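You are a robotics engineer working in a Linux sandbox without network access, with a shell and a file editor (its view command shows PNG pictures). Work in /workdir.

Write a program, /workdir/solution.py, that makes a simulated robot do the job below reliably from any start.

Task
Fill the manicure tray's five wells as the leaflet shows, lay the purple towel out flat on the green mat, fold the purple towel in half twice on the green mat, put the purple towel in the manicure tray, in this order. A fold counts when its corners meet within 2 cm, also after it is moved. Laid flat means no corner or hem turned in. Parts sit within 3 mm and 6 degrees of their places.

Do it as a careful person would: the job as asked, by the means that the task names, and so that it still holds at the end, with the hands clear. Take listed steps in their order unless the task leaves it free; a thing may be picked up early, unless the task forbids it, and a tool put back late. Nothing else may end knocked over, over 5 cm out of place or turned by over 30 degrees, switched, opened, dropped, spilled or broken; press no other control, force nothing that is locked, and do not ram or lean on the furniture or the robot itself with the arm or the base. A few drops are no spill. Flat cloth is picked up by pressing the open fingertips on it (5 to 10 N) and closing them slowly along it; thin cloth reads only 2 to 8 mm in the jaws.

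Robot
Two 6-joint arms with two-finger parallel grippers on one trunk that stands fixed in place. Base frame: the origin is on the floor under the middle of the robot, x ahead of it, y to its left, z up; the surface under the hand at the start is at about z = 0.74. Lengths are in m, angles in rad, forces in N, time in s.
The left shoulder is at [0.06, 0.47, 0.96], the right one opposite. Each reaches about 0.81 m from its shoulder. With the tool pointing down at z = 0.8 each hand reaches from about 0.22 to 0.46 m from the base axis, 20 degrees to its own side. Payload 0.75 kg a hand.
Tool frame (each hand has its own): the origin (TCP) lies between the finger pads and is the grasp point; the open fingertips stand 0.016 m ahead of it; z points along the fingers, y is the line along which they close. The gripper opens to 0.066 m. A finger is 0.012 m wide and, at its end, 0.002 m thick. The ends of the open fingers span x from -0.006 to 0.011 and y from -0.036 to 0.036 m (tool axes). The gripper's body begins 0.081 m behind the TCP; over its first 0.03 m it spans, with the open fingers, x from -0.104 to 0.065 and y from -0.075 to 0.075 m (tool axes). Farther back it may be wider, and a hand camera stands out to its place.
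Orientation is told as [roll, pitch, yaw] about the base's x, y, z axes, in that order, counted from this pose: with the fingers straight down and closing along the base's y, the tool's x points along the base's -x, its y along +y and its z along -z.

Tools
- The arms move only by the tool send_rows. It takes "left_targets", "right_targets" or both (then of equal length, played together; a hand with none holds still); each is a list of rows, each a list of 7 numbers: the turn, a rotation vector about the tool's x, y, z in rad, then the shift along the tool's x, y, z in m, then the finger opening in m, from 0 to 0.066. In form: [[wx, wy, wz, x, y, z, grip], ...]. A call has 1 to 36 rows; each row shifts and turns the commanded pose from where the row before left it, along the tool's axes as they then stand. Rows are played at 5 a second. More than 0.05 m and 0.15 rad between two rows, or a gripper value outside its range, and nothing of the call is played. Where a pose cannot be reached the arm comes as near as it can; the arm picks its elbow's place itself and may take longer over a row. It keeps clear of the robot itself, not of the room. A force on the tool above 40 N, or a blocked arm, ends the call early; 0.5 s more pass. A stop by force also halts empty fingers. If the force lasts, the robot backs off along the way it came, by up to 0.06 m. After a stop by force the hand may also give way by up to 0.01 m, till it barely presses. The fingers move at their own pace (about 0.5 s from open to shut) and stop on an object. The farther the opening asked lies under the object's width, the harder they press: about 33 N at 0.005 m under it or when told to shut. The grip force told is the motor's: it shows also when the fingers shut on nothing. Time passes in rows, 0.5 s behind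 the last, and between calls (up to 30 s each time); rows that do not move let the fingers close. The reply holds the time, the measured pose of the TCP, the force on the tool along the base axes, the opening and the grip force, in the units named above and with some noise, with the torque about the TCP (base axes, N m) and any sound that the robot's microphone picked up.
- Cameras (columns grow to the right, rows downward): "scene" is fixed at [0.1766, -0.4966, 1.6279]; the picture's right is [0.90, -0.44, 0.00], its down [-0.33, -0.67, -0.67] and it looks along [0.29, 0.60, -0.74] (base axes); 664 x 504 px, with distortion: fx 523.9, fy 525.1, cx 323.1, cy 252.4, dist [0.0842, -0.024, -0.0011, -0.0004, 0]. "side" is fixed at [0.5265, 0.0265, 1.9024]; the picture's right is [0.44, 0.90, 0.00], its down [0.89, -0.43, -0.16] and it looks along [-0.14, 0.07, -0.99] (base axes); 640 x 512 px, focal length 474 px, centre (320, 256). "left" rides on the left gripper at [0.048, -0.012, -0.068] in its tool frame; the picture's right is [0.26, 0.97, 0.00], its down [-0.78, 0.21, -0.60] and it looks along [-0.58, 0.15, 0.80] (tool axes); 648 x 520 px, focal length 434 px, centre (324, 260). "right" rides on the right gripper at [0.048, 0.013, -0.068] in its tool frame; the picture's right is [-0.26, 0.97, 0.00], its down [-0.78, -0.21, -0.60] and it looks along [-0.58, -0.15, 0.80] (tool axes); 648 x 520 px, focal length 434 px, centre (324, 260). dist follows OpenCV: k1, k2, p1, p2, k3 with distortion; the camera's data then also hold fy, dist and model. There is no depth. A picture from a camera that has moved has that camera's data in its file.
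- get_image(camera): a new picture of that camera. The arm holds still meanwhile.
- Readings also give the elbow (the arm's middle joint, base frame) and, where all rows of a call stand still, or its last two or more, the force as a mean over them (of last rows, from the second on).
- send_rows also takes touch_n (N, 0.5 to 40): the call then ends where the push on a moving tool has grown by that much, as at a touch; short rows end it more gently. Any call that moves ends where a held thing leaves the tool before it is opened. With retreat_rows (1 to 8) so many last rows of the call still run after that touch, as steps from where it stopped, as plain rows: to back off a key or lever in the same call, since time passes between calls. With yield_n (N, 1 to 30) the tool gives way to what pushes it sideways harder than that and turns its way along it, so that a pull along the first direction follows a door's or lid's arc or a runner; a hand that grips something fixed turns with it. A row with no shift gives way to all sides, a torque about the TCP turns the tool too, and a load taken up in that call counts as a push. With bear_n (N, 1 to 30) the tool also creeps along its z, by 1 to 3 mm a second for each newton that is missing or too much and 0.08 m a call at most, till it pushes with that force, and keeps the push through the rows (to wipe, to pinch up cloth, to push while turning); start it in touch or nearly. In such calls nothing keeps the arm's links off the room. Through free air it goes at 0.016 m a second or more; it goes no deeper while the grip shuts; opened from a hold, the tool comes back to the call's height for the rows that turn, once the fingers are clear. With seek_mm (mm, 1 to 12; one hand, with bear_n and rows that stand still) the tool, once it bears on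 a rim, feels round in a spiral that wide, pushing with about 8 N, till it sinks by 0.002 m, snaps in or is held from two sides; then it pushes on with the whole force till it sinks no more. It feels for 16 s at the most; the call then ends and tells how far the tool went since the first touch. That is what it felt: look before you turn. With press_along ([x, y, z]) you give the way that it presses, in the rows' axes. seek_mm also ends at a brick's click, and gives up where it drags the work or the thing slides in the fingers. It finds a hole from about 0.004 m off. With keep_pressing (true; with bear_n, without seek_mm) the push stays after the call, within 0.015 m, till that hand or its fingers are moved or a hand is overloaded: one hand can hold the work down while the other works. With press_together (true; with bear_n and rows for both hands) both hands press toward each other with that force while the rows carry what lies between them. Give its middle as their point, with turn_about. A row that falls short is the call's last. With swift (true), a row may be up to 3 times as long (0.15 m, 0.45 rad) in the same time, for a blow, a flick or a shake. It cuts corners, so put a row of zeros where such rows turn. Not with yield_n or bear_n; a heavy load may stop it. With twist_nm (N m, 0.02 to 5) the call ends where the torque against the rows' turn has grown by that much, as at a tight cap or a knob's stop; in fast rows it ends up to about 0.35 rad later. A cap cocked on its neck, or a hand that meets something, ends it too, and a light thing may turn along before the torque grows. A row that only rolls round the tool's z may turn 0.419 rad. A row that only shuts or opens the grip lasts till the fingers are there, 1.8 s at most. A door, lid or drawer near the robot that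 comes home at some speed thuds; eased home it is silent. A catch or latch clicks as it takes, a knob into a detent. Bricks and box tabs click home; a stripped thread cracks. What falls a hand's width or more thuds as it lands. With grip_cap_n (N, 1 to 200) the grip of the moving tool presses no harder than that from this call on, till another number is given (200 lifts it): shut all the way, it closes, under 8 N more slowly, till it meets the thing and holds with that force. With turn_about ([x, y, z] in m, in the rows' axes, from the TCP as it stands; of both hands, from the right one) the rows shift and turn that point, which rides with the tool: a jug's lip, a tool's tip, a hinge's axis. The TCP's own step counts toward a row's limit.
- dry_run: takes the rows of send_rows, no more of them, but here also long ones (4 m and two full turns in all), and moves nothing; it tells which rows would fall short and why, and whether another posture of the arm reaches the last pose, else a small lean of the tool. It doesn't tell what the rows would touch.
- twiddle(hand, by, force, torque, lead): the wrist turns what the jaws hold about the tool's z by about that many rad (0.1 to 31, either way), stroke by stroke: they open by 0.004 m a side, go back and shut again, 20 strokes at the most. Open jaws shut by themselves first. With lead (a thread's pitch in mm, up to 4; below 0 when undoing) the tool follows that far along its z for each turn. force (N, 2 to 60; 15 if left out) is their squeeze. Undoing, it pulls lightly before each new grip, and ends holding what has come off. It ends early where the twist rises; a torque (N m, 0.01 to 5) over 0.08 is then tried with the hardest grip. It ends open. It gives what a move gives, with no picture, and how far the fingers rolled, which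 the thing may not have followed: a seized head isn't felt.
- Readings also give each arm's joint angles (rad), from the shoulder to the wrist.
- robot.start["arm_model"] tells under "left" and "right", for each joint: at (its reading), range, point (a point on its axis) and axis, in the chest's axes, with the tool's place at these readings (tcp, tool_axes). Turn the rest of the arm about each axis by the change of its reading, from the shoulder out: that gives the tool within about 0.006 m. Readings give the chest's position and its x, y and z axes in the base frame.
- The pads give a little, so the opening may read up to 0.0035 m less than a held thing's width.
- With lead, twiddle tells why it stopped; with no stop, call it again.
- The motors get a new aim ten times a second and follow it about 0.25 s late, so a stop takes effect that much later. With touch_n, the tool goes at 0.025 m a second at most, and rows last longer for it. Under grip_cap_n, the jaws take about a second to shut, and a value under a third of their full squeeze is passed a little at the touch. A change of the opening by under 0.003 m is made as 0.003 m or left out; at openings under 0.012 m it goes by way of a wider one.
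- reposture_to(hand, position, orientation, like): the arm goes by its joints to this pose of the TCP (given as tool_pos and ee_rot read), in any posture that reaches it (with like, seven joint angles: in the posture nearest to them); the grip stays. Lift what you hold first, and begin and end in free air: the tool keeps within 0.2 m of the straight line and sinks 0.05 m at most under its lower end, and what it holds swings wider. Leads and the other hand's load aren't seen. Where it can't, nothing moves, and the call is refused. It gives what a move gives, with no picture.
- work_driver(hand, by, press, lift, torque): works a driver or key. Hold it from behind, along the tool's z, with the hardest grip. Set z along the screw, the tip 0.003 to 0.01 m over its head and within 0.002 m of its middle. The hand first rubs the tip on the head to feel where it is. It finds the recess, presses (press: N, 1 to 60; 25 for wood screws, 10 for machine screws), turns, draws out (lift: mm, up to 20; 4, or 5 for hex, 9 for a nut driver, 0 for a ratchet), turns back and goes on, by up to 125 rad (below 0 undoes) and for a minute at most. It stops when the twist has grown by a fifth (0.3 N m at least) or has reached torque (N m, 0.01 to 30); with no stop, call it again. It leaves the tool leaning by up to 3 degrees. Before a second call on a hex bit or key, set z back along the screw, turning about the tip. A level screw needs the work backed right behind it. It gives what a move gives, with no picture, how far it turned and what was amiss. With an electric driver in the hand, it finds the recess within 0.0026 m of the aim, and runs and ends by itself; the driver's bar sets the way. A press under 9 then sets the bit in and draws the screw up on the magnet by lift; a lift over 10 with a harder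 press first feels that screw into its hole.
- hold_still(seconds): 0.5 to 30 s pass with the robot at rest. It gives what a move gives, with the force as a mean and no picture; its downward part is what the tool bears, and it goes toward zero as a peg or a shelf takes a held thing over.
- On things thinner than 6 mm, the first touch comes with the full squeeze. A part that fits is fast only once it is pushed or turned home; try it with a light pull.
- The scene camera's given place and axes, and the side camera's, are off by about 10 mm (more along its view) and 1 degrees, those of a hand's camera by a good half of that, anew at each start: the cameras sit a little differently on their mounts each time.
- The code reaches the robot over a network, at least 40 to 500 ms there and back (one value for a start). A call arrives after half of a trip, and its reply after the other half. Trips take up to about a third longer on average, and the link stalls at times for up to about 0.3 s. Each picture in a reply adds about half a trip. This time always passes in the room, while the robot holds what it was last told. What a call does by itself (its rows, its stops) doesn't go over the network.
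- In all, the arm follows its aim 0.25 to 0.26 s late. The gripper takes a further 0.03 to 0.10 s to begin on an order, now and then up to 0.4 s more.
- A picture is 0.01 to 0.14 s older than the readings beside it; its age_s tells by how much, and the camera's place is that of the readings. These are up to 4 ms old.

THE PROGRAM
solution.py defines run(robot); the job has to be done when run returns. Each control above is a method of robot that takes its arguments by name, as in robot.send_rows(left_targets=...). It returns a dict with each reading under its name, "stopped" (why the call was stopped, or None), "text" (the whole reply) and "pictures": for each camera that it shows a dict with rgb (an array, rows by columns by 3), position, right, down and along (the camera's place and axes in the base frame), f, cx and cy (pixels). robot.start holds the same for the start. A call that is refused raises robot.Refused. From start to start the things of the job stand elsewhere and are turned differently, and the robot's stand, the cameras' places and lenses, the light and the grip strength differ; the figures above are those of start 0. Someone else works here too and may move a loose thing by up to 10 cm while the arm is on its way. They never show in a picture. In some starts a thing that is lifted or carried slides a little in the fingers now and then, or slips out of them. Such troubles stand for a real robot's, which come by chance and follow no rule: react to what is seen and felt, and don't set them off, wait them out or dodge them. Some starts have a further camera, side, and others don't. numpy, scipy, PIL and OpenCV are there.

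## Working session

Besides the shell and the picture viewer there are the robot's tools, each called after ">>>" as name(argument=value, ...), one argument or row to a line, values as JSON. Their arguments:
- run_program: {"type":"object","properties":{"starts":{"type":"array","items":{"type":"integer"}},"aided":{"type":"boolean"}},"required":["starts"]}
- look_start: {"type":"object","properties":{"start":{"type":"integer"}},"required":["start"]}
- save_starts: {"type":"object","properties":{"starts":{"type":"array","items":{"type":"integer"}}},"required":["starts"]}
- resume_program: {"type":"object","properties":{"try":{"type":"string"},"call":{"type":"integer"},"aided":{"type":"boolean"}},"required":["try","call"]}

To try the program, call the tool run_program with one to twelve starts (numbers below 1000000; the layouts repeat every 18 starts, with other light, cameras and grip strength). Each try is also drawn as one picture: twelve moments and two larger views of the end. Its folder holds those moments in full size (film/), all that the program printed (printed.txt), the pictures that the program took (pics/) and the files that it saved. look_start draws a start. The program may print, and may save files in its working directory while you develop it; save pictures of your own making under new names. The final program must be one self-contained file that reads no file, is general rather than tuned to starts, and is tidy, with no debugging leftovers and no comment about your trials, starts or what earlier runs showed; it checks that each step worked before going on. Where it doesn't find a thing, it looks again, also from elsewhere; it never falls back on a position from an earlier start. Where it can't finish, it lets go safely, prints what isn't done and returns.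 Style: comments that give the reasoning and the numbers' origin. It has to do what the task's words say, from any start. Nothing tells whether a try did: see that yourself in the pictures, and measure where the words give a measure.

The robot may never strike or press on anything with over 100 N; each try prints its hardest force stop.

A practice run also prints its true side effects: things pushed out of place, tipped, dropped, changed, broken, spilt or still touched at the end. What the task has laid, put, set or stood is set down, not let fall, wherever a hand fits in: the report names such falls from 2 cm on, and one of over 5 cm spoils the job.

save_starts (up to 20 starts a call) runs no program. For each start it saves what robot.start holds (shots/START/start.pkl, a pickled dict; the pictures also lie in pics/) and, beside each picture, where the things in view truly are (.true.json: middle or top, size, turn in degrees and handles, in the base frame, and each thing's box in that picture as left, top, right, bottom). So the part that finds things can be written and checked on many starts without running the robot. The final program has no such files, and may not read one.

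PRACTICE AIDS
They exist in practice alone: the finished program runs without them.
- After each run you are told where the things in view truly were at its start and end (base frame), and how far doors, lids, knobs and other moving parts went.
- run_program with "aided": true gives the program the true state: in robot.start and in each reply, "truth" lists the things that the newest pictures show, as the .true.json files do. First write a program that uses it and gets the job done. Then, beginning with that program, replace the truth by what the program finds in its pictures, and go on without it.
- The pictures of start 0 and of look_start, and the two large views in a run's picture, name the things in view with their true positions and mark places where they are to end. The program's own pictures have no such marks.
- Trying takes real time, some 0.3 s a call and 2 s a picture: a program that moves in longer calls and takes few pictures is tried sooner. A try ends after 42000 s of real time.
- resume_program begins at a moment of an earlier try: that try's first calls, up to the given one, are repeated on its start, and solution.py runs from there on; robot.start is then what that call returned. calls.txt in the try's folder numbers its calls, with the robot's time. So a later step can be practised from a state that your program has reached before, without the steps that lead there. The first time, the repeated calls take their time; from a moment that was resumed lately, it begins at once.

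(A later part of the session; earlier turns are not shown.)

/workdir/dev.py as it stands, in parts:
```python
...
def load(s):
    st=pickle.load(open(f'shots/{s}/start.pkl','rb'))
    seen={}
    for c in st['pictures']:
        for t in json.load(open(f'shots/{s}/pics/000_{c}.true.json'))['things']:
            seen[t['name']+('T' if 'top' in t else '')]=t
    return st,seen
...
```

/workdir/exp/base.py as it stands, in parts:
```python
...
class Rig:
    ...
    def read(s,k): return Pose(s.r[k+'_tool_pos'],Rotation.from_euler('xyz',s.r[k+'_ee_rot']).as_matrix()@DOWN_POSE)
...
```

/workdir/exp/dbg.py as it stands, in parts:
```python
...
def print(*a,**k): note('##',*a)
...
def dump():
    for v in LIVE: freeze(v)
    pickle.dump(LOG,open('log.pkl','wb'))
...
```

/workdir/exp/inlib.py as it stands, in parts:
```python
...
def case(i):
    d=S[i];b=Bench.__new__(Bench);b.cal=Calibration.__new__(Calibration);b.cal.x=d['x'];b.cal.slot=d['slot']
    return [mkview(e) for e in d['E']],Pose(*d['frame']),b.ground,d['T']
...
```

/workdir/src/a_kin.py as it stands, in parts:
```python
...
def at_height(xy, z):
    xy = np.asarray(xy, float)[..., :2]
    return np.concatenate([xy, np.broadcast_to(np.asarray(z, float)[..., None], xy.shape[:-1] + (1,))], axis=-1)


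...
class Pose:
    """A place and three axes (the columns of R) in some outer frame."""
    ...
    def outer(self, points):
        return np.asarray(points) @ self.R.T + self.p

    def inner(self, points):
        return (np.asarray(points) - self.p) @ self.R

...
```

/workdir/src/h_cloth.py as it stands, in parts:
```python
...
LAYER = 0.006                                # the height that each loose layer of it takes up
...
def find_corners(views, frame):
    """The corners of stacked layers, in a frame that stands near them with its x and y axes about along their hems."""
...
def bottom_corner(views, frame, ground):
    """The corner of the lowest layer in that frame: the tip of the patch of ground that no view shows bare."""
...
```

```bash
cd /workdir && cat src/f_bench.py && cat exp/dbg.py && cat exp/e15.py && cat exp/e22.py
```

```text
# ======================================================================================
# The workplace: what stands where, and how a hand gets about in it
# ======================================================================================

TRAVEL_Z = TABLE_Z + 0.22   # a carried bottle clears a standing one at this height of the TCP

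# The bench's fixed surroundings in the mat's frame, measured in the scene camera's pictures.
WALL_Y = 0.575              # the wall on the left
TABLE_FRONT = -0.225        # the table's front edge
BOARDS = ((0.19, -0.26, 0.26), (0.135, -1.1, -0.48))   # leaflet stands: front foot x, y from, y to
BOARD_SLOPE, BOARD_HEIGHT = 0.6, 0.27                  # they lean back by 0.6 rad
OTHER_KIT = ((-0.15, -1.1, 0.0), (0.15, -0.565, 0.05))  # someone else's work, to the right
PLINTH = ((-0.3, -0.7, 0.0), (0.18, 0.7, 0.845))       # the robot's own, in the base frame


class Bench:
    """What is known of the things on the table, and the moves that keep clear of them."""

    def __init__(self, rig):
        self.rig, self.cal = rig, rig.cal
        self.places = {}     # part -> pose of its foot, for the parts that stand or lie about
        self.loads = {}      # side -> (part, its pose in the tool's frame)
        self.heap = None     # search tree of points in the towel, as long as that is only in the way

    @property
    def mat(self):
        return self.cal.frame("mat")

    @property
    def tray(self):
        return self.cal.frame("tray")

    def ground(self, xy):
        """The points of the table, the mat or the tray that lie at these places."""
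        points = at_height(xy, TABLE_Z)
        for landmark, size in LANDMARKS.items():
            local = self.cal.frame(landmark).inner(points)[..., :2]
            points[..., 2] = np.where(np.all(np.abs(local) < size[:2] / 2, axis=-1), TABLE_Z + size[2], points[..., 2])
        sunken = box_distance(self.tray.inner(points)[..., :2], *COMPARTMENT) < 0
        points[..., 2] = np.where(sunken, TABLE_Z + TRAY_FLOOR, points[..., 2])
        return points

    # ---- clearance ----

    def gap(self, points, ignore=(), ground=True):
        """The least distance from these points to anything known."""
        local = self.mat.inner(points)
        gaps = [WALL_Y - local[:, 1], box_distance(local, *OTHER_KIT), box_distance(points, *PLINTH)]
        for foot, y_from, y_to in BOARDS:
            front = (foot - local[:, 0]) * np.cos(BOARD_SLOPE) + local[:, 2] * np.sin(BOARD_SLOPE)
            gaps.append(np.max([front, y_from - local[:, 1], local[:, 1] - y_to, local[:, 2] - BOARD_HEIGHT], axis=0))
        if ground:
            gaps.append(points[:, 2] - MAT_Z)
        if "tray" not in ignore:
            size = LANDMARKS["tray"]
            gaps.append(box_distance(self.tray.inner(points), size * [-0.5, -0.5, 0], size * [0.5, 0.5, 1]))
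        gaps += [part.distance(pose.inner(points)) for part, pose in self.places.items() if part not in ignore]
        if self.heap is not None:   # soft, and known only by a hull that is too large
            gaps.append(0.004 + self.heap.query(points, distance_upper_bound=0.04)[0])
        return float(np.min(gaps))

    def room(self, side, tool, width=OPEN, ignore=(), touching=False):
        """The gap round the arm at a pose; with `touching`, the fingertips may be on the ground."""
        body, jaws = arm_points(side, tool), jaw_points(width)
        if side in self.loads and self.loads[side][0] not in ignore:
            part, held = self.loads[side]
            jaws = np.vstack([jaw_points(part.grip_width), held.outer(part.skin)])
        return min(self.gap(body, ignore), self.gap(tool.outer(jaws), ignore, ground=not touching))

    def apart(self, side, tool, other=None):
        """The gap between this arm at a pose and the other one, where it is or at `other`."""
        other = other or self.rig.aim[OTHER[side]]
        clouds = [np.vstack([arm_points(arm, pose), pose.outer(jaw_points(OPEN))])[::2]
                  for arm, pose in ((side, tool), (OTHER[side], other))]
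        return float(cdist(*clouds).min())

    def allows(self, side, tool, spare=0.012):
        return reachable(side, tool, -0.015) and reachable(side, self.cal.reading_for(side, tool), spare)

    # ---- travel ----

    def hub(self, side, yaw=None):
        """A pose in free air in front of the shoulder, where the hand can turn any way."""
        place = SHOULDER[side] + [0.27, MIRROR[side] * 0.10, 0.05]
        return Pose(place, tool_axes(heading(outward(side, place)) if yaw is None else yaw))

    def _swing(self, side, start, end):
        """Poses from start to end with the joints moving evenly, so that none runs into its stop."""
        first, last = joints_for(side, start), joints_for(side, end)
        path = []
        for share in np.linspace(0, 1, 3 + int(np.abs(last - first).max() / 0.2))[1:-1]:
            pose = joint_frames(side, first + share * (last - first))[2]
            path.append(pose.shifted(UP * max(0.0, min(start.p[2], end.p[2]) - pose.p[2])))
        return path + [end]

    def route(self, side, goal, height=TRAVEL_Z):
        """Up to the travel height, across, and down; by way of the hub where that gives more room."""
        start = self.rig.aim[side]
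        up, over = (drawn_in(side, pose.shifted(UP * max(0.0, height - pose.p[2])), 0.012) for pose in (start, goal))
        best = None
        for pull in (0.0, 0.3, 0.6, 1.0):
            stops = [up]
            for end in (up, over) if pull else ():
                q, home = joints_for(side, end), joints_for(side, self.hub(side))
                stops.append(joint_frames(side, q + pull * (home - q) * [1, 1, 1, 1, 1, 0])[2])
            path = [pose for a, b in zip(stops, stops[1:] + [over]) for pose in self._swing(side, a, b)]
            room = min(self.room(side, pose) for pose in path[:-1])
            if best is None or room > best[0] + 0.003:
                best = (room, path)
            if room > min(0.03, self.room(side, up), self.room(side, over)) - 0.002:
                break
        return [up] + best[1] + [goal]

    def low_height(self, side, goal):
        """The lowest travel height at which hand and load keep 2 cm from everything, or nearest to that."""
        def room(height):
            route = self.route(side, goal, height)[1:-1]
            between = [a.blend(b, share) for a, b in zip(route, route[1:]) for share in (0.25, 0.5, 0.75)]
            return min(0.02, *(self.room(side, pose) for pose in route + between))

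        best = (-np.inf, None)
        for height in max(self.rig.aim[side].p[2], goal.p[2]) + np.array([0.0, 0.025, 0.05, 0.08, 0.12]):
            best = max(best, (round(room(height), 3), -height))
            if best[0] >= 0.02:
                break
        return -best[1]

    def travel(self, goals, height=TRAVEL_Z, step=0.035, **options):
        routes = {}
        for side, goal in goals.items():
            if side in self.rig.adrift:
                self.rig.move(side, self.route(side, goal, height)[0])
                self.rig.refresh_command(side)
            self.rig.trim[side][:] = 0
            routes[side] = self.route(side, goal, height)
        count = max(len(route) for route in routes.values())
        routes = {side: route + route[-1:] * (count - len(route)) for side, route in routes.items()}
        if len(routes) == 2 and min(self.apart("left", *pair) for pair in zip(routes["left"], routes["right"])) < 0.05:
            first = max(SHOULDER, key=lambda side: MIRROR[side] * self.rig.aim[side].p[1])   # it is in the other's way
            self.rig.follow({first: routes.pop(first)}, step, **options)
        self.rig.follow(routes, step, **options)

    # ---- looking ----

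    def viewpoint(self, side, target, yaw, distance, lean=0.0, other=None):
        """A tool pose that has the target in the gap between the open fingers, or None.

        The hand leans outward by as much more than `lean` as it takes to get there. It keeps
        away from the other hand, if that one's pose is given as `other`.
        """
        window = unit([-0.4, -0.1 * MIRROR[side], 0.9])
        bearing = heading(outward(side, target))
        for extra in np.arange(0, 1.0, 0.07):
            for twist in (0.0, 0.3, -0.3):
                R = tool_axes(yaw + twist, lean + extra, bearing)
                tool = Pose(target - R @ (window * distance + self.cal.told_mount[side].p), R)
                if (tool.p[0] > 0.2 and self.allows(side, tool, 0.02) and self.room(side, tool) > 0.035
                        and (other is None or self.apart(side, tool, other) > 0.07)):
                    return tool
        return None

    def fixed_views(self, pictures=None):
        """Pictures of the fixed cameras, leaving out one that is dazzled."""
        views = [self.rig.look(camera, pictures and pictures[camera]) for camera in self.rig.fixed_cameras]
        return [view for view in views if np.median(view.value) < 0.93 and view.paint("green").any()]

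    def clutter(self, view):
        """Where the parts are in a view, with a margin."""
        poses = {**self.places, **{part: self.rig.tool(side) @ held for side, (part, held) in self.loads.items()}}
        mask = np.zeros(view.shape, bool)
        for part, pose in poses.items():
            points = pose.outer(part.skin + 0.005 * unit((part.skin - UP * part.height / 2) / [1, 1, 3]))
            if view.pose.inner(points)[:, 2].min() > 0.01:
                mask |= hull_mask(view.shape, view.project(points))
        return grown(mask, 5)

    def mark(self, view, slack=0.02, landmarks=tuple(LANDMARKS)):
        clutter = self.clutter(view)
        for landmark in landmarks:
            mark_landmark(view, landmark, self.cal.frame(landmark), slack, clutter)

    def find_landmarks_roughly(self):
        pictures = self.rig.robot.start["pictures"]
        views = [self.rig.look(side, pictures[side]) for side in SHOULDER] + self.fixed_views(pictures)
        for yaw in (0.0, 0.8, -0.8, None):
            found = {landmark: search_landmark(views, landmark) for landmark in LANDMARKS}
            if all(place is not None for place in found.values()):
                for landmark, place in found.items():
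                    self.cal.put(landmark, place)
                return
            if yaw is not None:
                self.rig.follow({side: [self.hub(side, yaw * MIRROR[side])] for side in SHOULDER}, rest=1)
                views += [self.rig.look(side) for side in SHOULDER] + self.fixed_views()
        raise Setback("the mat or the tray is nowhere to be seen")

    def survey(self):
        """Calibrate by showing both hand cameras the landmarks from many sides. Returns the views."""
        self.find_landmarks_roughly()
        half = LANDMARKS["mat"] / 2
        middle, tray = self.mat.p, self.tray.p
        near_left, far_left, near_right, far_right = (self.mat.outer(half * [x, y, 0]) for y in (1, -1) for x in (-1, 1))
        # (target, yaw, distance, lean): the yaws and leans vary so that each wrist joint's error shows.
        tour = {"left": [(tray, 1.1, 0.36, 0), (tray, 0.1, 0.40, 0), (tray, 0.0, 0.36, 0.5), (far_left, -0.6, 0.36, 0.3),
                         (middle, -1.2, 0.50, 0.2), (tray, -1.3, 0.34, 0.2), (near_left, -2.3, 0.32, 0),
                         (near_left, -0.6, 0.33, 0), (near_left, 1.2, 0.36, 0)],
                "right": [(middle, 1.2, 0.48, 0.2), (far_right, 0.6, 0.36, 0.3), (near_right, 2.3, 0.30, 0),
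                          (far_right, 2.0, 0.36, 0.3), (near_right, 0.9, 0.42, 0.4), (near_right, 0.3, 0.32, 0),
                          (far_right, -0.7, 0.36, 0.3), (near_right, -1.0, 0.34, 0), (near_right, 1.5, 0.38, 0)]}
        views = []
        for stop in range(len(tour["left"])):
            goals = {side: self.viewpoint(side, *tour[side][stop]) or self.hub(side) for side in SHOULDER}
            self.travel(goals, rest=1)
            views += [self.rig.look(side) for side in SHOULDER]
            if stop in (2, 5):
                views += self.fixed_views()
        for side in SHOULDER:
            own = [view for view in views if view.camera == side]
            for view in own:   # so far the fingers were masked where they are told to be
                view.hidden[:] = False
            self.cal.mount[side] = fit_camera_mount(own, self.cal.told_mount[side])
            for view in own:
                self.rig.hide_fingers(view, OPEN)
        for view in views:
            self.mark(view, 0.08, ["mat"])
        self.cal.adjust(views, [80, 60, 40, 25, 15, 8, 5, 3], learn=False)
        self.find_tray(views)
        for view in views:
            self.mark(view, 0.05)
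        self.cal.adjust(views, [80, 60, 40, 25, 15, 8, 5, 3, 2, 1.5, 1.5])
        return views

    def find_tray(self, views):
        place = search_landmark(views, "tray")
        if place is None:
            raise Setback("the tray is nowhere to be seen")
        self.cal.put("tray", turn_wells_forward(views, place))

    def tray_in_place(self, views):
        votes = [tray_votes(view, self.tray, self.clutter(view)) for view in views]
        return sum(np.sum(~vote) for vote in votes) < 30 + 0.08 * sum(map(len, votes))

    def register(self, views):
        """Refine the poses of fresh views by the landmarks' edges. Tells whether the tray is where it was."""
        in_place = self.tray_in_place(views)
        for view in views:
            self.mark(view, landmarks=LANDMARKS if in_place else ["mat"])
        self.cal.loosen("tray", [0.001, 0.001, 0.004])   # it is light, and a part going in may nudge it
        self.cal.adjust(views, [12, 6, 3, 2, 1.5])
        return in_place

    def sweep(self):
        """Registered pictures of the whole workplace from several sides; follows the tray if it has moved."""
        views = []
        for spot_left, spot_right, yaw in (((0.1, 0.42), (-0.05, -0.05), 0.5), ((-0.12, 0.45), (-0.1, -0.35), -0.4),
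                                           ((-0.08, 0.15), (0.0, -0.35), 1.2), ((0.05, 0.42), (-0.1, -0.3), 0.1)):
            self.travel({side: self.viewpoint(side, self.mat.outer([*spot, 0]), yaw * MIRROR[side], 0.4) or self.hub(side)
                         for side, spot in (("left", spot_left), ("right", spot_right)) if side not in self.loads}, rest=1)
            views += [self.rig.look(side) for side in SHOULDER if side not in self.loads]
        views += self.fixed_views()
        if not self.register(views):
            self.find_tray(views)
            for view in views:
                self.mark(view, 0.05)
                view.tray = self.tray
            self.cal.adjust(views, [40, 25, 15, 8, 5, 3, 2, 1.5])
        return views

    def find_heap(self, views):
        """Note where the towel is: in the places that look purple from all sides."""
        spots = Grid(*WORK_AREA, 0.01).xy.reshape(-1, 2)
        masks = [ndimage.binary_fill_holes(view.paint("purple")) for view in views]
        inside = []
        for z in TABLE_Z + np.arange(0.005, 0.1, 0.01):
            spots = spots[painted_share(views, masks, at_height(spots, z), 3) > 0.85]
            inside += list(at_height(spots, z))
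        self.heap = cKDTree(inside) if inside else None

# ---- development only ----
import pickle, time, traceback
np.set_printoptions(precision=1, suppress=True, linewidth=200)
LOG=[]; TRUTH={}; T0=time.time()
def T_up(r):
    for t in r.get('truth') or []: TRUTH[t['name']+('T' if 'top' in t else '')]=t
class Spy:
    def __init__(s,robot): s._r=robot; s.start=robot.start; s.Refused=robot.Refused; s.n=0; s.t=0; T_up(robot.start)
    def __getattr__(s,name):
        def f(**kw):
            s.n+=1; r=getattr(s._r,name)(**kw); T_up(r); s.t=r.get('t',s.t)
            if name=='get_image': s.pic=r['pictures'][kw['camera']]
            ex={k:r[k] for k in r if k not in s.start and 'allow' not in k and 'mean' not in k and k not in('taken','truth','stops so far')}
            if ex or r['stopped']: note('!!',name,r['stopped'],ex)
            return r
        return f
SPY=None
import builtins
NOTES=[]
def note(*a): NOTES.append(' '.join(map(str,(f'[{SPY.n} {SPY.t:.0f}s v{len(LOG)}]',)+a)))
def print(*a,**k): note('##',*a)
_look=Rig.look
def look(self,camera,picture=None):
    v=_look(self,camera,picture); p=dict(picture or SPY.pic)
    p['rgb']=cv2.imencode('.jpg',p['rgb'],[cv2.IMWRITE_JPEG_QUALITY,93,cv2.IMWRITE_JPEG_SAMPLING_FACTOR,cv2.IMWRITE_JPEG_SAMPLING_FACTOR_444])[1]
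    v.idx=len(LOG); e=dict(n=SPY.n,cam=camera,pic=p,truth=dict(TRUTH),x=self.cal.x.copy(),slot=self.cal.slot,tools={k:(self.tool(k).p,self.tool(k).R,self.width(k)) for k in SHOULDER})
    LOG.append(e); v.entry=e; LIVE.add(v)
    return v
import weakref
LIVE=weakref.WeakSet()
cv2.setNumThreads(1)
View.__del__=lambda v:hasattr(v,"entry") and freeze(v)
def freeze(v): v.entry.update(pose=(v.pose.p,v.pose.R),gains=v.gains,hidden=np.packbits(v.hidden),joints=v.joints)
Rig.look=look
def dump():
    for v in LIVE: freeze(v)
    pickle.dump(LOG,open('log.pkl','wb'))
def spied(f):
    def run(robot):
        global SPY
        SPY=Spy(robot)
        try: f(SPY)
        except Exception: note(traceback.format_exc()[-900:]);builtins.print(traceback.format_exc()[-200:])
        dump(); note('end real',round(time.time()-T0),'cpu',round(time.process_time()),'MB',__import__('resource').getrusage(0).ru_maxrss//1000);open('notes.txt','w').write('\n'.join(NOTES)+'\n');builtins.print(NOTES[-1])
    return run
NM=dict(zip(PARTS,['remover bottle','nail buffer block','cuticle cream jar','red polish bottle','pink polish bottle']))
def true_pose(b,part):
    if NM[part] not in TRUTH: return None
    W=b.mat@Pose(at_height(TRUTH['green matT']['top'],.74),np.eye(3)).inv();t=TRUTH[NM[part]]
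    return W@Pose(t['centre'],turn_z(np.radians(t['yaw']-90))),t['tilt']
def vs_truth(b,part,pose):
    t=true_pose(b,part)
    if t is None: return ''
    return 'err',(pose.outer(UP*part.height/2)-t[0].p)*1000,'yaw %.0f'%np.degrees(wrap(heading(pose.R[:,0])-heading(t[0].R[:,0]),np.pi/2 if part.square else 2*np.pi)),'tilt %.0f/%s'%(np.degrees(np.arccos(min(1,pose.R[2,2]))),t[1])
def hook(cls,name,after=None,before=None):
    f=getattr(cls,name)
    def g(self,*a,**k):
        if before: before(self,*a)
        r=f(self,*a,**k)
        if after: after(self,r,*a)
        return r
    setattr(cls,name,g)
_fp=fit_part;LAST=[0]
def fit_part(views,part,guesses,modes):
    pose,c=_fp(views,part,guesses,modes);LAST[0]=round(float(c),2)
    for v in views: v.entry['fit']=(PARTS.index(part),pose.p,pose.R,c,guesses[0].p,guesses[0].R,np.array(modes))
    return pose,c
hook(Filling,'locate',lambda s,r,p:note('locate',p.name,r.p*1000,LAST,*vs_truth(s.bench,p,r)))
hook(Filling,'plan',lambda s,r,*a:note('plan',r[0],'lean',LEANS[r[1][1]],r[2].p*1000))
hook(Filling,'expect',lambda s,r,k,*a:note('expect',LAST,'miss',s.rig.miss(k)*1000))
hook(Filling,'measure_hold',lambda s,r,k,*a:note('hold',LAST,'w %.1f'%(s.rig.width(k)*1000),s.bench.loads[k][1].p*1000,'miss',s.rig.miss(k)*1000,*vs_truth(s.bench,s.bench.loads[k][0],r)))
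hook(Filling,'release',before=lambda s,k,p:note('release miss',s.rig.miss(k)*1000,'tray',s.rig.cal.x[s.rig.cal.slot['tray']]*1000))
hook(Bench,'sweep',before=lambda s:note('sweep'))
def _mv(s,r,paths,step=0.03,*a):
    if step<=0.01 and VERB: note('   miss',*[s.miss(k)*1000 for k in paths])
VERB=[1]
hook(Rig,'follow',_mv)
def _tr(s,r,views):
    W=s.mat@Pose(at_height(TRUTH['green matT']['top'],.74),np.eye(3)).inv() if TRUTH else None
    for v in views: v.entry['x']=s.cal.x.copy()
    if W and VERB:
        t=W.inv()@s.tray;tt=TRUTH['manicure tray'];note('   reg',r,'tray err',(t.p-tt['centre'])[:2]*1000,'%.1f'%(np.degrees(heading(t.R[:,0]))-tt['yaw']),tt['centre'])
hook(Bench,'register',_tr)
import os,glob
def _enc(o):
    if isinstance(o,Pose): return ('P',o.p,o.R)
    if isinstance(o,Part): return ('Q',PARTS.index(o))
    if isinstance(o,dict): return ('D',[(_enc(k),_enc(v)) for k,v in o.items()])
    return ('V',o)
def _dec(o):
    return Pose(o[1],o[2]) if o[0]=='P' else PARTS[o[1]] if o[0]=='Q' else {_dec(k):_dec(v) for k,v in o[1]} if o[0]=='D' else o[1]
def ckpt(b,tag,**extra):
    g=b.rig
    d=dict(tag=tag,t=SPY.t,q=np.r_[g.reply['left_joint angles'],g.reply['right_joint angles']],cal=_enc(vars(g.cal)),places=_enc(b.places),extra=_enc(extra),truth=dict(TRUTH),reply={k:v for k,v in g.reply.items() if k!='pictures'},
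           rig=_enc({k:v for k,v in vars(g).items() if k not in('robot','reply','cal')}))
    pickle.dump(d,open(f'ckpt_{SPY.n}.pkl','wb'));note('CKPT',tag)
def restore(robot):
    s=robot.start;best=None
    C=[pickle.load(open(f,'rb')) for f in glob.glob('/workdir/runs/*/ckpt_*.pkl')] if not EMB else pickle.loads(__import__('base64').b64decode(EMB))
    q=np.r_[s['left_joint angles'],s['right_joint angles']] if 'left_joint angles' in s else None
    d=min(C,key=lambda d:abs(d['t']-s['t'])*.01+(0 if q is None else norm(d['q']-q)))
    note('restored',d['tag'],d['t'],s['t'],None if q is None else norm(d['q']-q))
    g=Rig.__new__(Rig);vars(g).update(_dec(d['rig']));g.robot=robot;g.reply=d['reply'];g.cal=Calibration.__new__(Calibration);vars(g.cal).update(_dec(d['cal']))
    g.adrift|=set(SHOULDER)
    b=Bench(g);b.places=_dec(d['places']);TRUTH.update({**d['truth'],**TRUTH})
    return b,d['tag'],_dec(d['extra'])
EMB=None
def tw():
    t=TRUTH.get('purple towel')
    return '' if not t else ' '.join(','.join('%d'%round(x*1000-(740 if i==2 else 0)) for i,x in enumerate(c)) for c in t['own_corners'])+' open %s top %d'%(t['lies_open'],t['top_z']*1000-740)
SPYPICS=[1]
def _spy(s,tag,sides):
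    if SPYPICS:
        for k in sides: s.rig.look(k)
    note('  ',tag,*['%s w%.1f f%.0f miss%s F%s'%(k[0],s.rig.width(k)*1000,s.rig.reply[k+'_finger_force'],s.rig.miss(k)[3:]*1000,s.rig.reply[k+'_contact_force']) for k in sides],tw())
Hands.spy=_spy
def _fpr(s,r,views,*a):
    for v in views: v.entry['pts']=[(at_height(s.outline[::2],MAT_Z+.002),(0,255,255))]
    note('footprint %.4f'%s.area,*['%d,%d:%d'%(*(c[0]*1000),np.degrees(c[2])) for c in s.corners()[:7]],'|',tw())
hook(Footprint,'__init__',_fpr)
hook(Towel,'hang',lambda s,r,k:note('hang',k,'L %.3f'%r,'nip',s.rig.tool(k).outer(NIP)*1000-[0,0,740],tw()))
hook(Towel,'free_hem',lambda s,r,f:note('free_hem',r and ({k:p.wide.p*1000 for k,p in r[0].items()},r[1:])))
hook(Towel,'lies_flat',lambda s,r,f:note('flat?',r,*(f.quad()*1000),cdist(f.quad(),f.outline).min(1)*1000))
_fc=find_corners
def find_corners(views,frame):
    r=_fc(views,frame);note('corners',*[','.join('%d'%round(x) for x in (p+[0,0,frame.p[2]-.74])*1000) for p in r])
    for v in views: v.entry.update(insp=((frame.p[:2],towards(heading(frame.R[:,0])+.85)),frame.p[2]))
    return r
hook(Towel,'loose_corners',lambda s,r,c:note('RESULT      measured %.1f'%(pdist(r).max()*1000)))
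hook(Footprint,'oblong',before=lambda s,z,p:note('oblong',norm(s.quad()-np.roll(s.quad(),-1,0))*1000,'gap',np.percentile(hull_gap(s.outline,s.quad()),[0,100])*1000))
hook(Bench,'tray_in_place',lambda s,r,v:r or note('tray NOT in place'))
for _n in ('fold_lengthwise','fold_across','draw_near','stow'):
    hook(Towel,_n,before=lambda s,q,*a,_n=_n:(note('quad',*(q*1000)),ckpt(s.bench,_n,q=(q,*a) if a else q)))
hook(Towel,'open_out',before=lambda s,f:ckpt(s.bench,'open_out',at=f.middle))
hook(Towel,'spread',before=lambda s,*a:ckpt(s.bench,'spread',at=s.last_seen))
def _spy(s,tag,sides):
    if tag in SPYPICS:
        for k in sides: s.rig.look(k)
    note('  ',tag,*['%s w%.1f nip%s miss%s'%(k[0],s.rig.width(k)*1000,(s.rig.tool(k).outer(NIP)*1000-[0,0,740]).round().astype(int),(s.rig.miss(k)[3:]*1000).round().astype(int)) for k in sides],tw() if tag in SPYPICS else '')
Hands.spy=_spy
SPYPICS=['up','laid','high','draped']

def truthc(b):
    W=b.mat@Pose(at_height(TRUTH['green matT']['top'],.74),np.eye(3)).inv()
    return W.outer(np.array(TRUTH['purple towel']['own_corners']))
ORDER=[None]
def result(t,tag,q=None):
    if 'purple towel' not in TRUTH: return
    C=truthc(t.bench)*1000
    if tag=='fold1':
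        F=ORDER[0]; o=np.argsort(F[:,1]); r,l=o[:2],o[2:]
        r=r[np.argsort(-F[r,0])]; l=l[np.argsort(F[l,0])]; ORDER.append(np.r_[r,l]); TRUTH['order']=ORDER[-1]
    C=C[TRUTH['order']]
    ax=np.array(axes_of(q))
    if norm(q[1]-q[0])>norm(q[3]-q[0]): ax=ax[::-1]
    D=(C[:,:2]-np.array(q[0])*1000)@ax.T
    f=lambda v:','.join('%d'%round(x) for x in v)
    note('RESULT',tag,'A',f(D[0]-D[1]),'B',f(D[3]-D[2]),*(['B-A',f((D[2]+D[3]-D[0]-D[1])/2),'SPREAD %.0f'%cdist(D,D).max()] if tag!='fold1' else []),'|',*[f(np.r_[d,c[2]-740]) for d,c in zip(D,C)],'|',*[f((p-q[0])@ax.T*1000) for p in q[1:]],'turn %.0f'%np.degrees(heading(ax[0])))
hook(Towel,'fold_lengthwise',lambda s,r,q:result(s,'fold1',r),lambda s,q:TRUTH and ORDER.__setitem__(0,truthc(s.bench)))
hook(Towel,'fold_across',lambda s,r,q:result(s,'fold2',r))
hook(Towel,'lay_packet',lambda s,r,c,w:result(s,'stow' if c[1]>.3 else 'even',r))
def _hand(s,q):
    if 'purple towel' in TRUTH:
        C=truthc(s.bench);note('RESULT hand %+d'%np.sign(np.cross(C[1]-C[0],C[2]-C[1])[2]))
hook(Towel,'fold_lengthwise',before=_hand)
hook(Towel,'swing_packet',lambda s,r,*a:note('   w %.1f'%(s.rig.width('left')*1000)))
ATTEMPTS=4

_bc=bottom_corner;INSP=[]
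def bottom_corner(views,frame,ground):
    b=ground.__self__
    if 'order' in TRUTH: INSP.append(dict(v=[v.idx for v in views],frame=(frame.p,frame.R),T=frame.inner(truthc(b)[TRUTH['order']]),x=b.cal.x.copy(),slot=b.cal.slot));pickle.dump(INSP,open('insp.pkl','wb'))
    r=_bc(views,frame,ground);note('bottom',r*1000,'views',*['%s%d/%d'%(v.camera[0],np.degrees(heading(-frame.inner(v.pose.p))),np.degrees(np.arcsin(unit(frame.inner(v.pose.p)+[0,0,.018])[2]))) for v in views]);return r
_run=run
@spied
def run(robot):
    VERB.clear()
    if robot.start['t']<1: return _run(robot)
    b,tag,ex=restore(robot);t=Towel(b);exec(PRE)
    S=['fold_lengthwise','fold_across','draw_near','stow']
    if tag in S:
        q=ex['q']
        for n in S[S.index(tag):]: q=getattr(t,n)(q)
    else:
        t.last_seen=np.array(ex['at']);t.run()
    f=Filling(b)
    for p in PARTS: f.seat(p)
SPYPICS=[]
PRE=""
SPYPICS=['high']
def frame_note(t,tag,plan):
    t.rig.look('left');a=plan.across;T=t.rig.tool('left');s=np.sign(T.R[:2,1]@a);toe=T.outer(NIP-[0,s*t.rig.width('left')/2,0])
    D=(truthc(t.bench)[TRUTH['order']]-toe)*1000;D[:,:2]=D[:,:2]@np.array([a,left_of(a)]).T
    REC[tag]=dict(D=D,w=t.rig.width('left')*1000,z=(toe[2]-MAT_Z)*1000,v=len(LOG)-1,toe=toe)
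REC={};ALL=[];CUR=[None,None]
_sp=Hands.spy
def spy(s,tag,sides):
    if CUR[1] and tag in('down','shut','up'): frame_note(CUR[0],tag,CUR[1])
    else: _sp(s,tag,sides)
Hands.spy=spy
hook(Hands,'pinch',before=lambda s,p:CUR.__setitem__(1,p.get('left') if p.get('left') and (p['left'].opening or 0)>.06 else None))
def rel(t,q):
    ax=np.array(axes_of(q));return (truthc(t.bench)[TRUTH['order'],:2]-q[0])@ax.T*1000
def measure(t,q):
    try: L=t.loose_corners(q)
    except Setback as e: note('##',e);L=None
    C=truthc(t.bench)[:,:2]
    return (C if L is None or pdist(L).max()>.03 else L),pdist(C).max()*1000
TMAX=2500
def lifts(t,q,rng,n=3):
    b=t.bench
    for i in range(n):
        L,sp=measure(t,q)
        if sp>24 or SPY.t>TMAX: break
        P=dict(LEAN=rng.choice([.25,.5]),BULGE=rng.choice([0,.015]));globals().update(P);note('RESULT P',*P.values())
        REC.clear();REC.update(P=P,before=rel(t,q),i=i,stow=i==n-1 or rng.random()<.45)
        try:
            if REC['stow']: goal,way=t.berth(np.array(axes_of(q))@(q[2]-q[0]))
            else: way=unit(q[2]-q[0]);goal=np.array([q[0][0]+.008,b.mat.p[1]+.03])
            H=.36 if REC['stow'] else .27
            t.lift_packet(q,L,H)
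            t.swing_packet(goal,way,[(.22,H)],step=.02,rest=3);q=t.lay_packet(goal,way);REC['after']=rel(t,q);REC['land']=(q[0]-goal)@np.array([way,left_of(way)]).T*1000
            if REC['stow']: note('RESULT brim',box_distance(b.tray.inner(at_height(q,0.))[:,:2],*COMPARTMENT)*1000)
        except Setback as e: REC['err']=str(e);raise
        finally: ALL.append(dict(REC));pickle.dump(ALL,open('lifts.pkl','wb'))
        if REC['stow']: measure(t,q);break
hook(Footprint,'oblong',before=lambda s,z,p:REC.update(sides=norm(s.quad()-np.roll(s.quad(),-1,0))*1000,gap=np.percentile(hull_gap(s.outline,s.quad()),[0,100])*1000,fv=len(LOG)))
@spied
def run(robot):
    VERB.clear();rng=np.random.default_rng()
    if robot.start['t']>1:
        b,tag,ex=restore(robot);t=Towel(b);CUR[0]=t;q=t.draw_near(ex['q'][0]);result(t,'slid',q)
        class R:
            choice=lambda s,a:{.15:.15,0:.04}[a[0]]
        return lifts(t,q,R(),1)
    b=Bench(Rig(robot));Filling(b).run();t=Towel(b);CUR[0]=t
    while SPY.t<TMAX-400:
        try:
            P=dict(SHIFT=rng.choice([0,-.008]),ENDZ=rng.choice([.022,.014]),DIP=rng.choice([0,.012]));globals().update(P);t.put_down();q=t.lay_flat();note('RESULT F',*P.values())
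            q=t.fold_across(t.fold_lengthwise(q));q=t.draw_near(q);result(t,'slid',q);lifts(t,q,rng)
        except Setback as e: note('##',str(e)[:90])
    t.put_down()
```

```bash
cd /workdir && cat exp/inlib.py exp/in2.py exp/in3.py && time python3 - < exp/in2.py
```

```text
from dev import *
exec(lib())
np.set_printoptions(precision=0,suppress=True,linewidth=200)
S=pickle.load(open('insp_all.pkl','rb'))
def mkview(e):
    p=dict(e['pic']);p['rgb']=cv2.imdecode(p['rgb'],1)
    v=View(e['cam'],p,e['gains']);v.pose=Pose(*e['pose']);v.hidden=np.unpackbits(e['hidden'])[:v.shape[0]*v.shape[1]].reshape(v.shape)>0;v.bgr=p['rgb'][:,:,::-1].copy();return v
def case(i):
    d=S[i];b=Bench.__new__(Bench);b.cal=Calibration.__new__(Calibration);b.cal.x=d['x'];b.cal.slot=d['slot']
    return [mkview(e) for e in d['E']],Pose(*d['frame']),b.ground,d['T']
f3=lambda P:' '.join(','.join('%d'%round(x*1000) for x in p) for p in np.atleast_2d(P))
exec(open('exp/inlib.py').read())
for i in range(len(S)):
    vs,fr,g,T=case(i);F=find_corners(vs[:3],fr)
    try: b=bottom_corner(vs,fr,g)
    except Setback: b=np.zeros(2)*np.nan
    U=F[F[:,2]>-2*LAYER];L=np.vstack([U[:,:2],b])
    print(i,S[i]['run'][9:],'T' if fr.p[1]>.3 else 'm',len(vs),'%.0f/%.0f'%(pdist(T[:,:2]).max()*1000,pdist(L).max()*1000 if len(L)>1 else 0),'|',f3(T),'| b',f3(b-T[0,:2]),'| err',*['%.0f'%(x*1000) for x in (cdist(T[1:],U).min(1) if len(U) else [])],'|',f3(F))
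exec(open('exp/inlib.py').read())
ims=[];lab=[];H=float(os.environ.get('H',.04));N=int(os.environ.get('N',320))
for i in map(int,os.environ['I'].split()):
    vs,fr,g,T=case(i);W=fr.outer(T)
    for j in map(int,os.environ.get('J','0 1 2 3 4 5').split()):
        if j>=len(vs): ims.append(np.zeros((N,N,3),np.uint8));lab.append('');continue
        v=vs[j];c=v.project(W.mean(0));s=N/2/(H/v.pixel_size(W.mean(0)));M=np.array([[s,0,N/2-s*c[0]],[0,s,N/2-s*c[1]]])
        up=v.project(W.mean(0)+UP*.01)-c;M=np.vstack([cv2.getRotationMatrix2D((N/2,N/2),np.degrees(np.arctan2(up[1],up[0]))+90,1)])@np.vstack([M,[0,0,1]])
        im=cv2.warpAffine(v.bgr,M,(N,N),flags=cv2.INTER_CUBIC);im=(255*(im/255.)**.7).astype(np.uint8)
        for k,q in enumerate(at_height(v.project(W),1)@M.T): dots(im,q,[(0,0,255),(0,255,255),(0,255,0),(255,255,0)][k],2)
        e=fr.inner(v.pose.p);ims.append(im);lab.append('%d %d/%d'%(i,np.degrees(heading(-e)),np.degrees(np.arcsin(unit(e+[0,0,.018])[2]))))
mont(ims,int(os.environ.get('C',6)),'v/m.png',1,lab)
0 38 m 6 16/17 | 3,8,-14 -1,5,-5 4,0,9 5,16,9 | b 0,-1 | err 2 2 2 | -1,5,-7 6,16,3 4,16,11 2,-1,8
1 69 m 5 19/18 | -1,17,-14 7,11,-6 6,0,0 -3,15,10 | b 0,0 | err 10 3 2 | 7,1,-3 -1,17,-15 -4,14,8
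2 69 T 5 19/19 | 0,15,-15 10,12,-7 13,1,-1 -1,14,3 | b 0,0 | err 11 3 20 | 12,1,-4 1,15,-16
3 69 m 5 16/15 | 6,10,-13 10,4,-7 6,0,-2 -2,14,6 | b -1,0 | err 6 2 3 | 6,1,-4 -2,14,3 6,11,-16
4 69 T 5 21/17 | 15,15,-15 14,2,-10 7,0,-6 -3,14,4 | b -4,-11 | err 8 1 2 | 7,0,-7 -2,14,3
5 72 m 5 33/33 | 6,16,-14 3,8,-9 -2,1,1 21,23,8 | b -1,-1 | err 12 2 2 | -2,1,-1 21,23,9 24,21,2
6 72 m 5 18/18 | -1,6,-14 5,8,-8 6,0,2 3,18,5 | b 0,0 | err 8 9 3 | -2,5,-12 2,17,8 9,0,-7
7 72 T 6 21/20 | 3,12,-15 7,7,-11 7,1,-6 -5,17,3 | b 0,0 | err 8 1 1 | 7,1,-5 -6,16,4 3,13,-14
8 72 m 5 16/16 | 1,15,-14 0,9,-9 7,2,-4 3,18,11 | b 0,-2 | err 1 1 2 | 0,8,-9 7,2,-4 3,18,12
9 72 T 6 16/17 | 5,16,-15 7,8,-12 10,0,-7 -1,12,8 | b 0,0 | err 2 2 3 | 10,-1,-7 0,11,6 8,7,-11
10 73 m 6 27/19 | -1,14,-14 23,6,-9 11,2,5 -2,16,11 | b 1,0 | err 16 3 3 | -1,14,-13 12,1,2 -1,15,8
11 74 m 6 17/18 | -4,13,-14 10,4,-8 8,1,4 12,11,5 | b 0,0 | err 3 2 12 | -4,13,-13 8,0,2 8,4,-6
12 74 T 6 26/26 | -6,22,-15 10,8,-13 9,1,-1 8,10,3 | b 1,0 | err 12 3 1 | 9,1,-4 -6,22,-14 8,9,4 11,10,-14
13 76 m 6 19/9 | -3,19,-14 5,3,-13 1,1,-4 2,8,10 | b 11,-11 | err 9 2 3 | 1,2,-6 2,6,8 -2,20,-15
14 76 T 6 21/9 | -1,23,-15 7,4,-15 -2,2,-9 0,4,6 | b 8,-19 | err 12 1 3 | -2,1,-8 -1,4,9
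15 78 m 5 21/19 | 18,12,-14 6,6,-9 -2,3,0 5,19,12 | b -8,1 | err 9 4 1 | -1,3,-4 8,20,-1 5,20,12
16 78 m 5 19/18 | 10,10,-14 3,7,-10 0,1,-5 6,19,10 | b 0,-2 | err 6 2 2 | 1,2,-7 5,18,8 8,19,-1
17 78 m 5 20/14 | 1,22,-14 1,10,-13 0,1,-8 1,16,8 | b 1,-8 | err 11 1 3 | 0,1,-7 1,15,11 2,15,3
18 78 m 5 19/12 | -1,20,-14 -2,8,-12 3,1,-10 0,13,7 | b 1,-11 | err 10 2 3 | 3,0,-9 -1,8,-13 0,12,9 2,12,0
19 78 m 5 13/17 | 3,14,-14 3,10,-9 2,3,3 7,15,9 | b 1,-2 | err 11 2 3 | 1,1,2 6,15,6 9,16,-3
20 78 T 6 18/18 | -4,16,-15 -2,11,-10 0,-2,-1 -1,11,4 | b 1,0 | err 2 3 3 | 1,-1,-4 -1,12,-11 -4,16,-11 -1,10,7
21 78 m 5 19/20 | 14,6,-14 8,6,-10 0,3,0 3,21,11 | b 0,-1 | err 12 3 3 | 0,3,-3 1,20,11
22 78 T 6 20/17 | 14,6,-15 10,1,-11 1,1,1 -3,16,9 | b -2,1 | err 13 3 2 | 0,0,-2 -3,16,7
23 79 m 5 14/15 | -2,7,-14 -2,4,-9 5,-5,0 8,7,4 | b 0,0 | err 15 2 3 | -2,8,-15 7,7,6 6,-5,-1
24 79 m 5 15/14 | 1,4,-14 0,3,-8 14,-3,-3 12,9,6 | b 0,0 | err 1 1 2 | 1,2,-7 13,-4,-3 13,10,6 1,4,-16
25 79 m 4 21/21 | 0,4,-14 1,0,-9 14,4,-1 10,20,6 | b 2,-1 | err 1 0 2 | 1,0,-9 14,4,-1 10,19,8 0,5,-12
26 79 m 5 17/17 | -4,17,-14 1,7,-8 3,1,-1 1,9,10 | b 1,-1 | err 4 5 4 | 5,1,-6 -3,17,-15 3,8,-12 1,10,6
27 79 m 5 24/7 | -3,23,-13 0,0,-14 6,1,-2 1,6,6 | b 4,-22 | err 16 3 1 | 0,0,-13 -3,24,-15 5,0,0 1,6,5
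28 81 m 6 18/17 | 2,10,-14 -2,8,-9 -2,1,-1 0,19,10 | b -1,1 | err 9 3 4 | -2,1,-4 0,18,6 -1,10,-13
29 81 T 5 15/12 | 4,12,-31 2,9,-27 2,6,-21 -3,21,-7 | b 0,0 | err 22 20 2 | 2,6,-19 -3,21,-9
30 81 m 6 17/18 | 8,7,-14 2,8,-8 1,3,5 -2,20,9 | b -1,1 | err 10 5 6 | 1,2,0 -2,20,3
31 81 m 6 19/17 | 5,15,-14 1,6,-11 3,0,1 -4,18,7 | b 1,-5 | err 9 5 2 | 2,7,-15 -4,16,6 3,0,-4
32 81 m 6 19/14 | 6,6,-14 1,5,-9 6,0,3 -4,17,7 | b -1,0 | err 1 14 2 | 0,5,-9 -4,16,5
33 81 T 5 21/16 | 16,7,-15 3,3,-12 7,2,1 -3,17,6 | b -11,0 | err 2 2 2 | 3,13,-5 3,4,-11 -2,17,4 7,4,3 6,13,-13
34 81 m 6 30/30 | -1,1,-14 11,0,-8 20,-2,2 -4,17,9 | b 0,0 | err 1 3 3 | 0,0,-15 11,-1,-7 -3,16,6 19,-4,0 1,19,-12
35 85 m 5 17/14 | -5,11,-13 9,2,-8 -2,-1,3 3,10,5 | b 1,0 | err 13 3 3 | -1,-1,0 3,10,8 -5,12,-12 4,10,0
36 85 m 5 22/18 | -1,15,-9 16,1,-14 6,-2,1 7,9,5 | b 5,1 | err 15 4 3 | 7,-1,-3 -2,15,-12 7,10,8 9,10,0
37 85 m 5 23/24 | -4,13,-13 10,-1,-14 1,4,5 -3,17,6 | b 9,-8 | err 3 3 2 | -4,14,-13 11,-3,-12 2,3,2 -3,17,8
38 85 T 4 28/30 | 10,12,-14 23,-2,-15 13,4,4 5,18,5 | b 11,-13 | err 6 2 2 | 4,20,6 13,3,3 24,-2,-10
39 85 m 5 16/14 | 4,17,-14 1,8,-10 1,1,0 12,8,8 | b 0,-2 | err 3 3 3 | 1,1,-3 12,8,11 0,8,-7
40 85 m 5 29/20 | -4,26,-14 -4,10,-14 3,-2,0 12,2,6 | b 1,-15 | err 3 1 4 | -4,9,-12 3,-3,-1 12,1,9 14,1,0
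real	0m28.840s
user	0m32.051s
sys	0m0.403s
```

```bash
cd /workdir && cat > exp/in4.py <<'E'
exec(open('exp/inlib.py').read())
R=[]
for i in range(len(S)):
    vs,fr,g,T=case(i);W=fr.outer(T)
    fr=Pose(at_height(fr.p,g(fr.outer([.04,.04,0]))[2]+3*LAYER),fr.R);T=fr.inner(W)
    F=find_corners(vs[:3],fr)
    try: b=bottom_corner(vs,fr,g)
    except Setback: b=np.zeros(2)*np.nan
    R.append((T,F,b,fr.p[1]>.3))
pickle.dump(R,open('insp_res.pkl','wb'))
E
python3 - < exp/in4.py; cat > exp/in5.py <<'E'
import pickle,numpy as np
from scipy.spatial.distance import pdist
R=pickle.load(open('insp_res.pkl','rb'))
O=[]
for i,(T,F,b,tray) in enumerate(R):
    T,F,b=T*1000,F*1000,b*1000
    U=F[F[:,2]>-12];U=U[np.argsort(U@[.7,.7,1]),:2]
    L=np.vstack([F[:,:2],b]);low=np.vstack([F[F[:,2]<=-12,:2],b])
    sh=U[-1,1]+low[:,1].max()-2*np.r_[U[:-1,1],low[:,1]].min()
    O.append((pdist(T[:,:2]).max(),pdist(L).max(),sh,T[3,1]+T[0,1]-2*T[1:3,1].min(),T[3,1]+T[0,1]-T[1:3,1].sum(),len(U),i,'T' if tray else 'm'))
for o in sorted(O): print('%.1f %.1f sh %.0f (%.0f %.0f) n%d #%d %s'%o)
E
python3 - < exp/in5.py
```

```text
13.0 17.0 sh 25 (23 16) n3 #19 m
13.9 15.3 sh 25 (24 15) n2 #23 m
14.8 14.4 sh 22 (20 14) n3 #24 m
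14.9 14.9 sh 19 (20 17) n2 #29 T
15.5 16.5 sh 27 (27 21) n3 #8 m
15.8 15.3 sh 23 (23 20) n2 #3 m
16.0 17.5 sh 25 (24 19) n4 #0 m
16.1 14.1 sh 21 (23 16) n3 #39 m
16.5 17.4 sh 29 (27 19) n3 #9 T
16.6 13.6 sh 23 (23 20) n4 #35 m
17.0 18.0 sh 5 (22 19) n2 #11 m
17.0 17.9 sh 25 (24 17) n3 #26 m
17.3 18.2 sh 24 (22 17) n2 #30 m
18.0 17.1 sh 27 (27 20) n2 #28 m
18.1 17.7 sh 28 (30 18) n4 #20 T
18.4 18.4 sh 22 (24 16) n3 #6 m
18.6 19.6 sh 19 (21 18) n2 #21 m
18.7 18.2 sh 22 (25 22) n2 #13 m
18.7 18.4 sh 22 (26 21) n3 #16 m
18.8 17.9 sh 29 (33 22) n2 #1 m
18.9 18.8 sh -14 (27 16) n1 #2 T
19.1 12.4 sh 21 (30 24) n3 #18 m
19.2 13.6 sh 12 (23 18) n2 #32 m
19.3 17.5 sh 26 (33 27) n2 #31 m
19.7 16.7 sh 23 (21 21) n2 #22 T
20.1 14.1 sh 27 (35 26) n3 #17 m
20.6 19.8 sh 27 (27 21) n2 #7 T
20.6 15.8 sh 22 (20 19) n4 #33 T
20.6 16.6 sh 18 (29 27) n2 #4 T
21.1 21.0 sh 22 (23 19) n4 #25 m
21.2 9.3 sh 6 (23 21) n2 #14 T
21.5 19.2 sh 27 (25 22) n3 #15 m
22.2 18.4 sh 27 (27 24) n4 #36 m
23.0 24.4 sh 37 (33 28) n3 #37 m
24.4 25.3 sh 30 (29 29) n2 #27 m
26.4 25.8 sh 29 (31 24) n2 #12 T
26.6 19.1 sh 27 (27 23) n2 #10 m
27.6 29.7 sh 23 (35 29) n3 #38 T
29.2 19.8 sh 18 (32 20) n4 #40 m
30.2 29.7 sh 25 (22 20) n4 #34 m
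32.5 32.8 sh 37 (38 30) n3 #5 m
```

```bash
cd /workdir && N=260 I="4 10 17 33 40" python3 - < exp/in3.py
```

```text
(no output)
```

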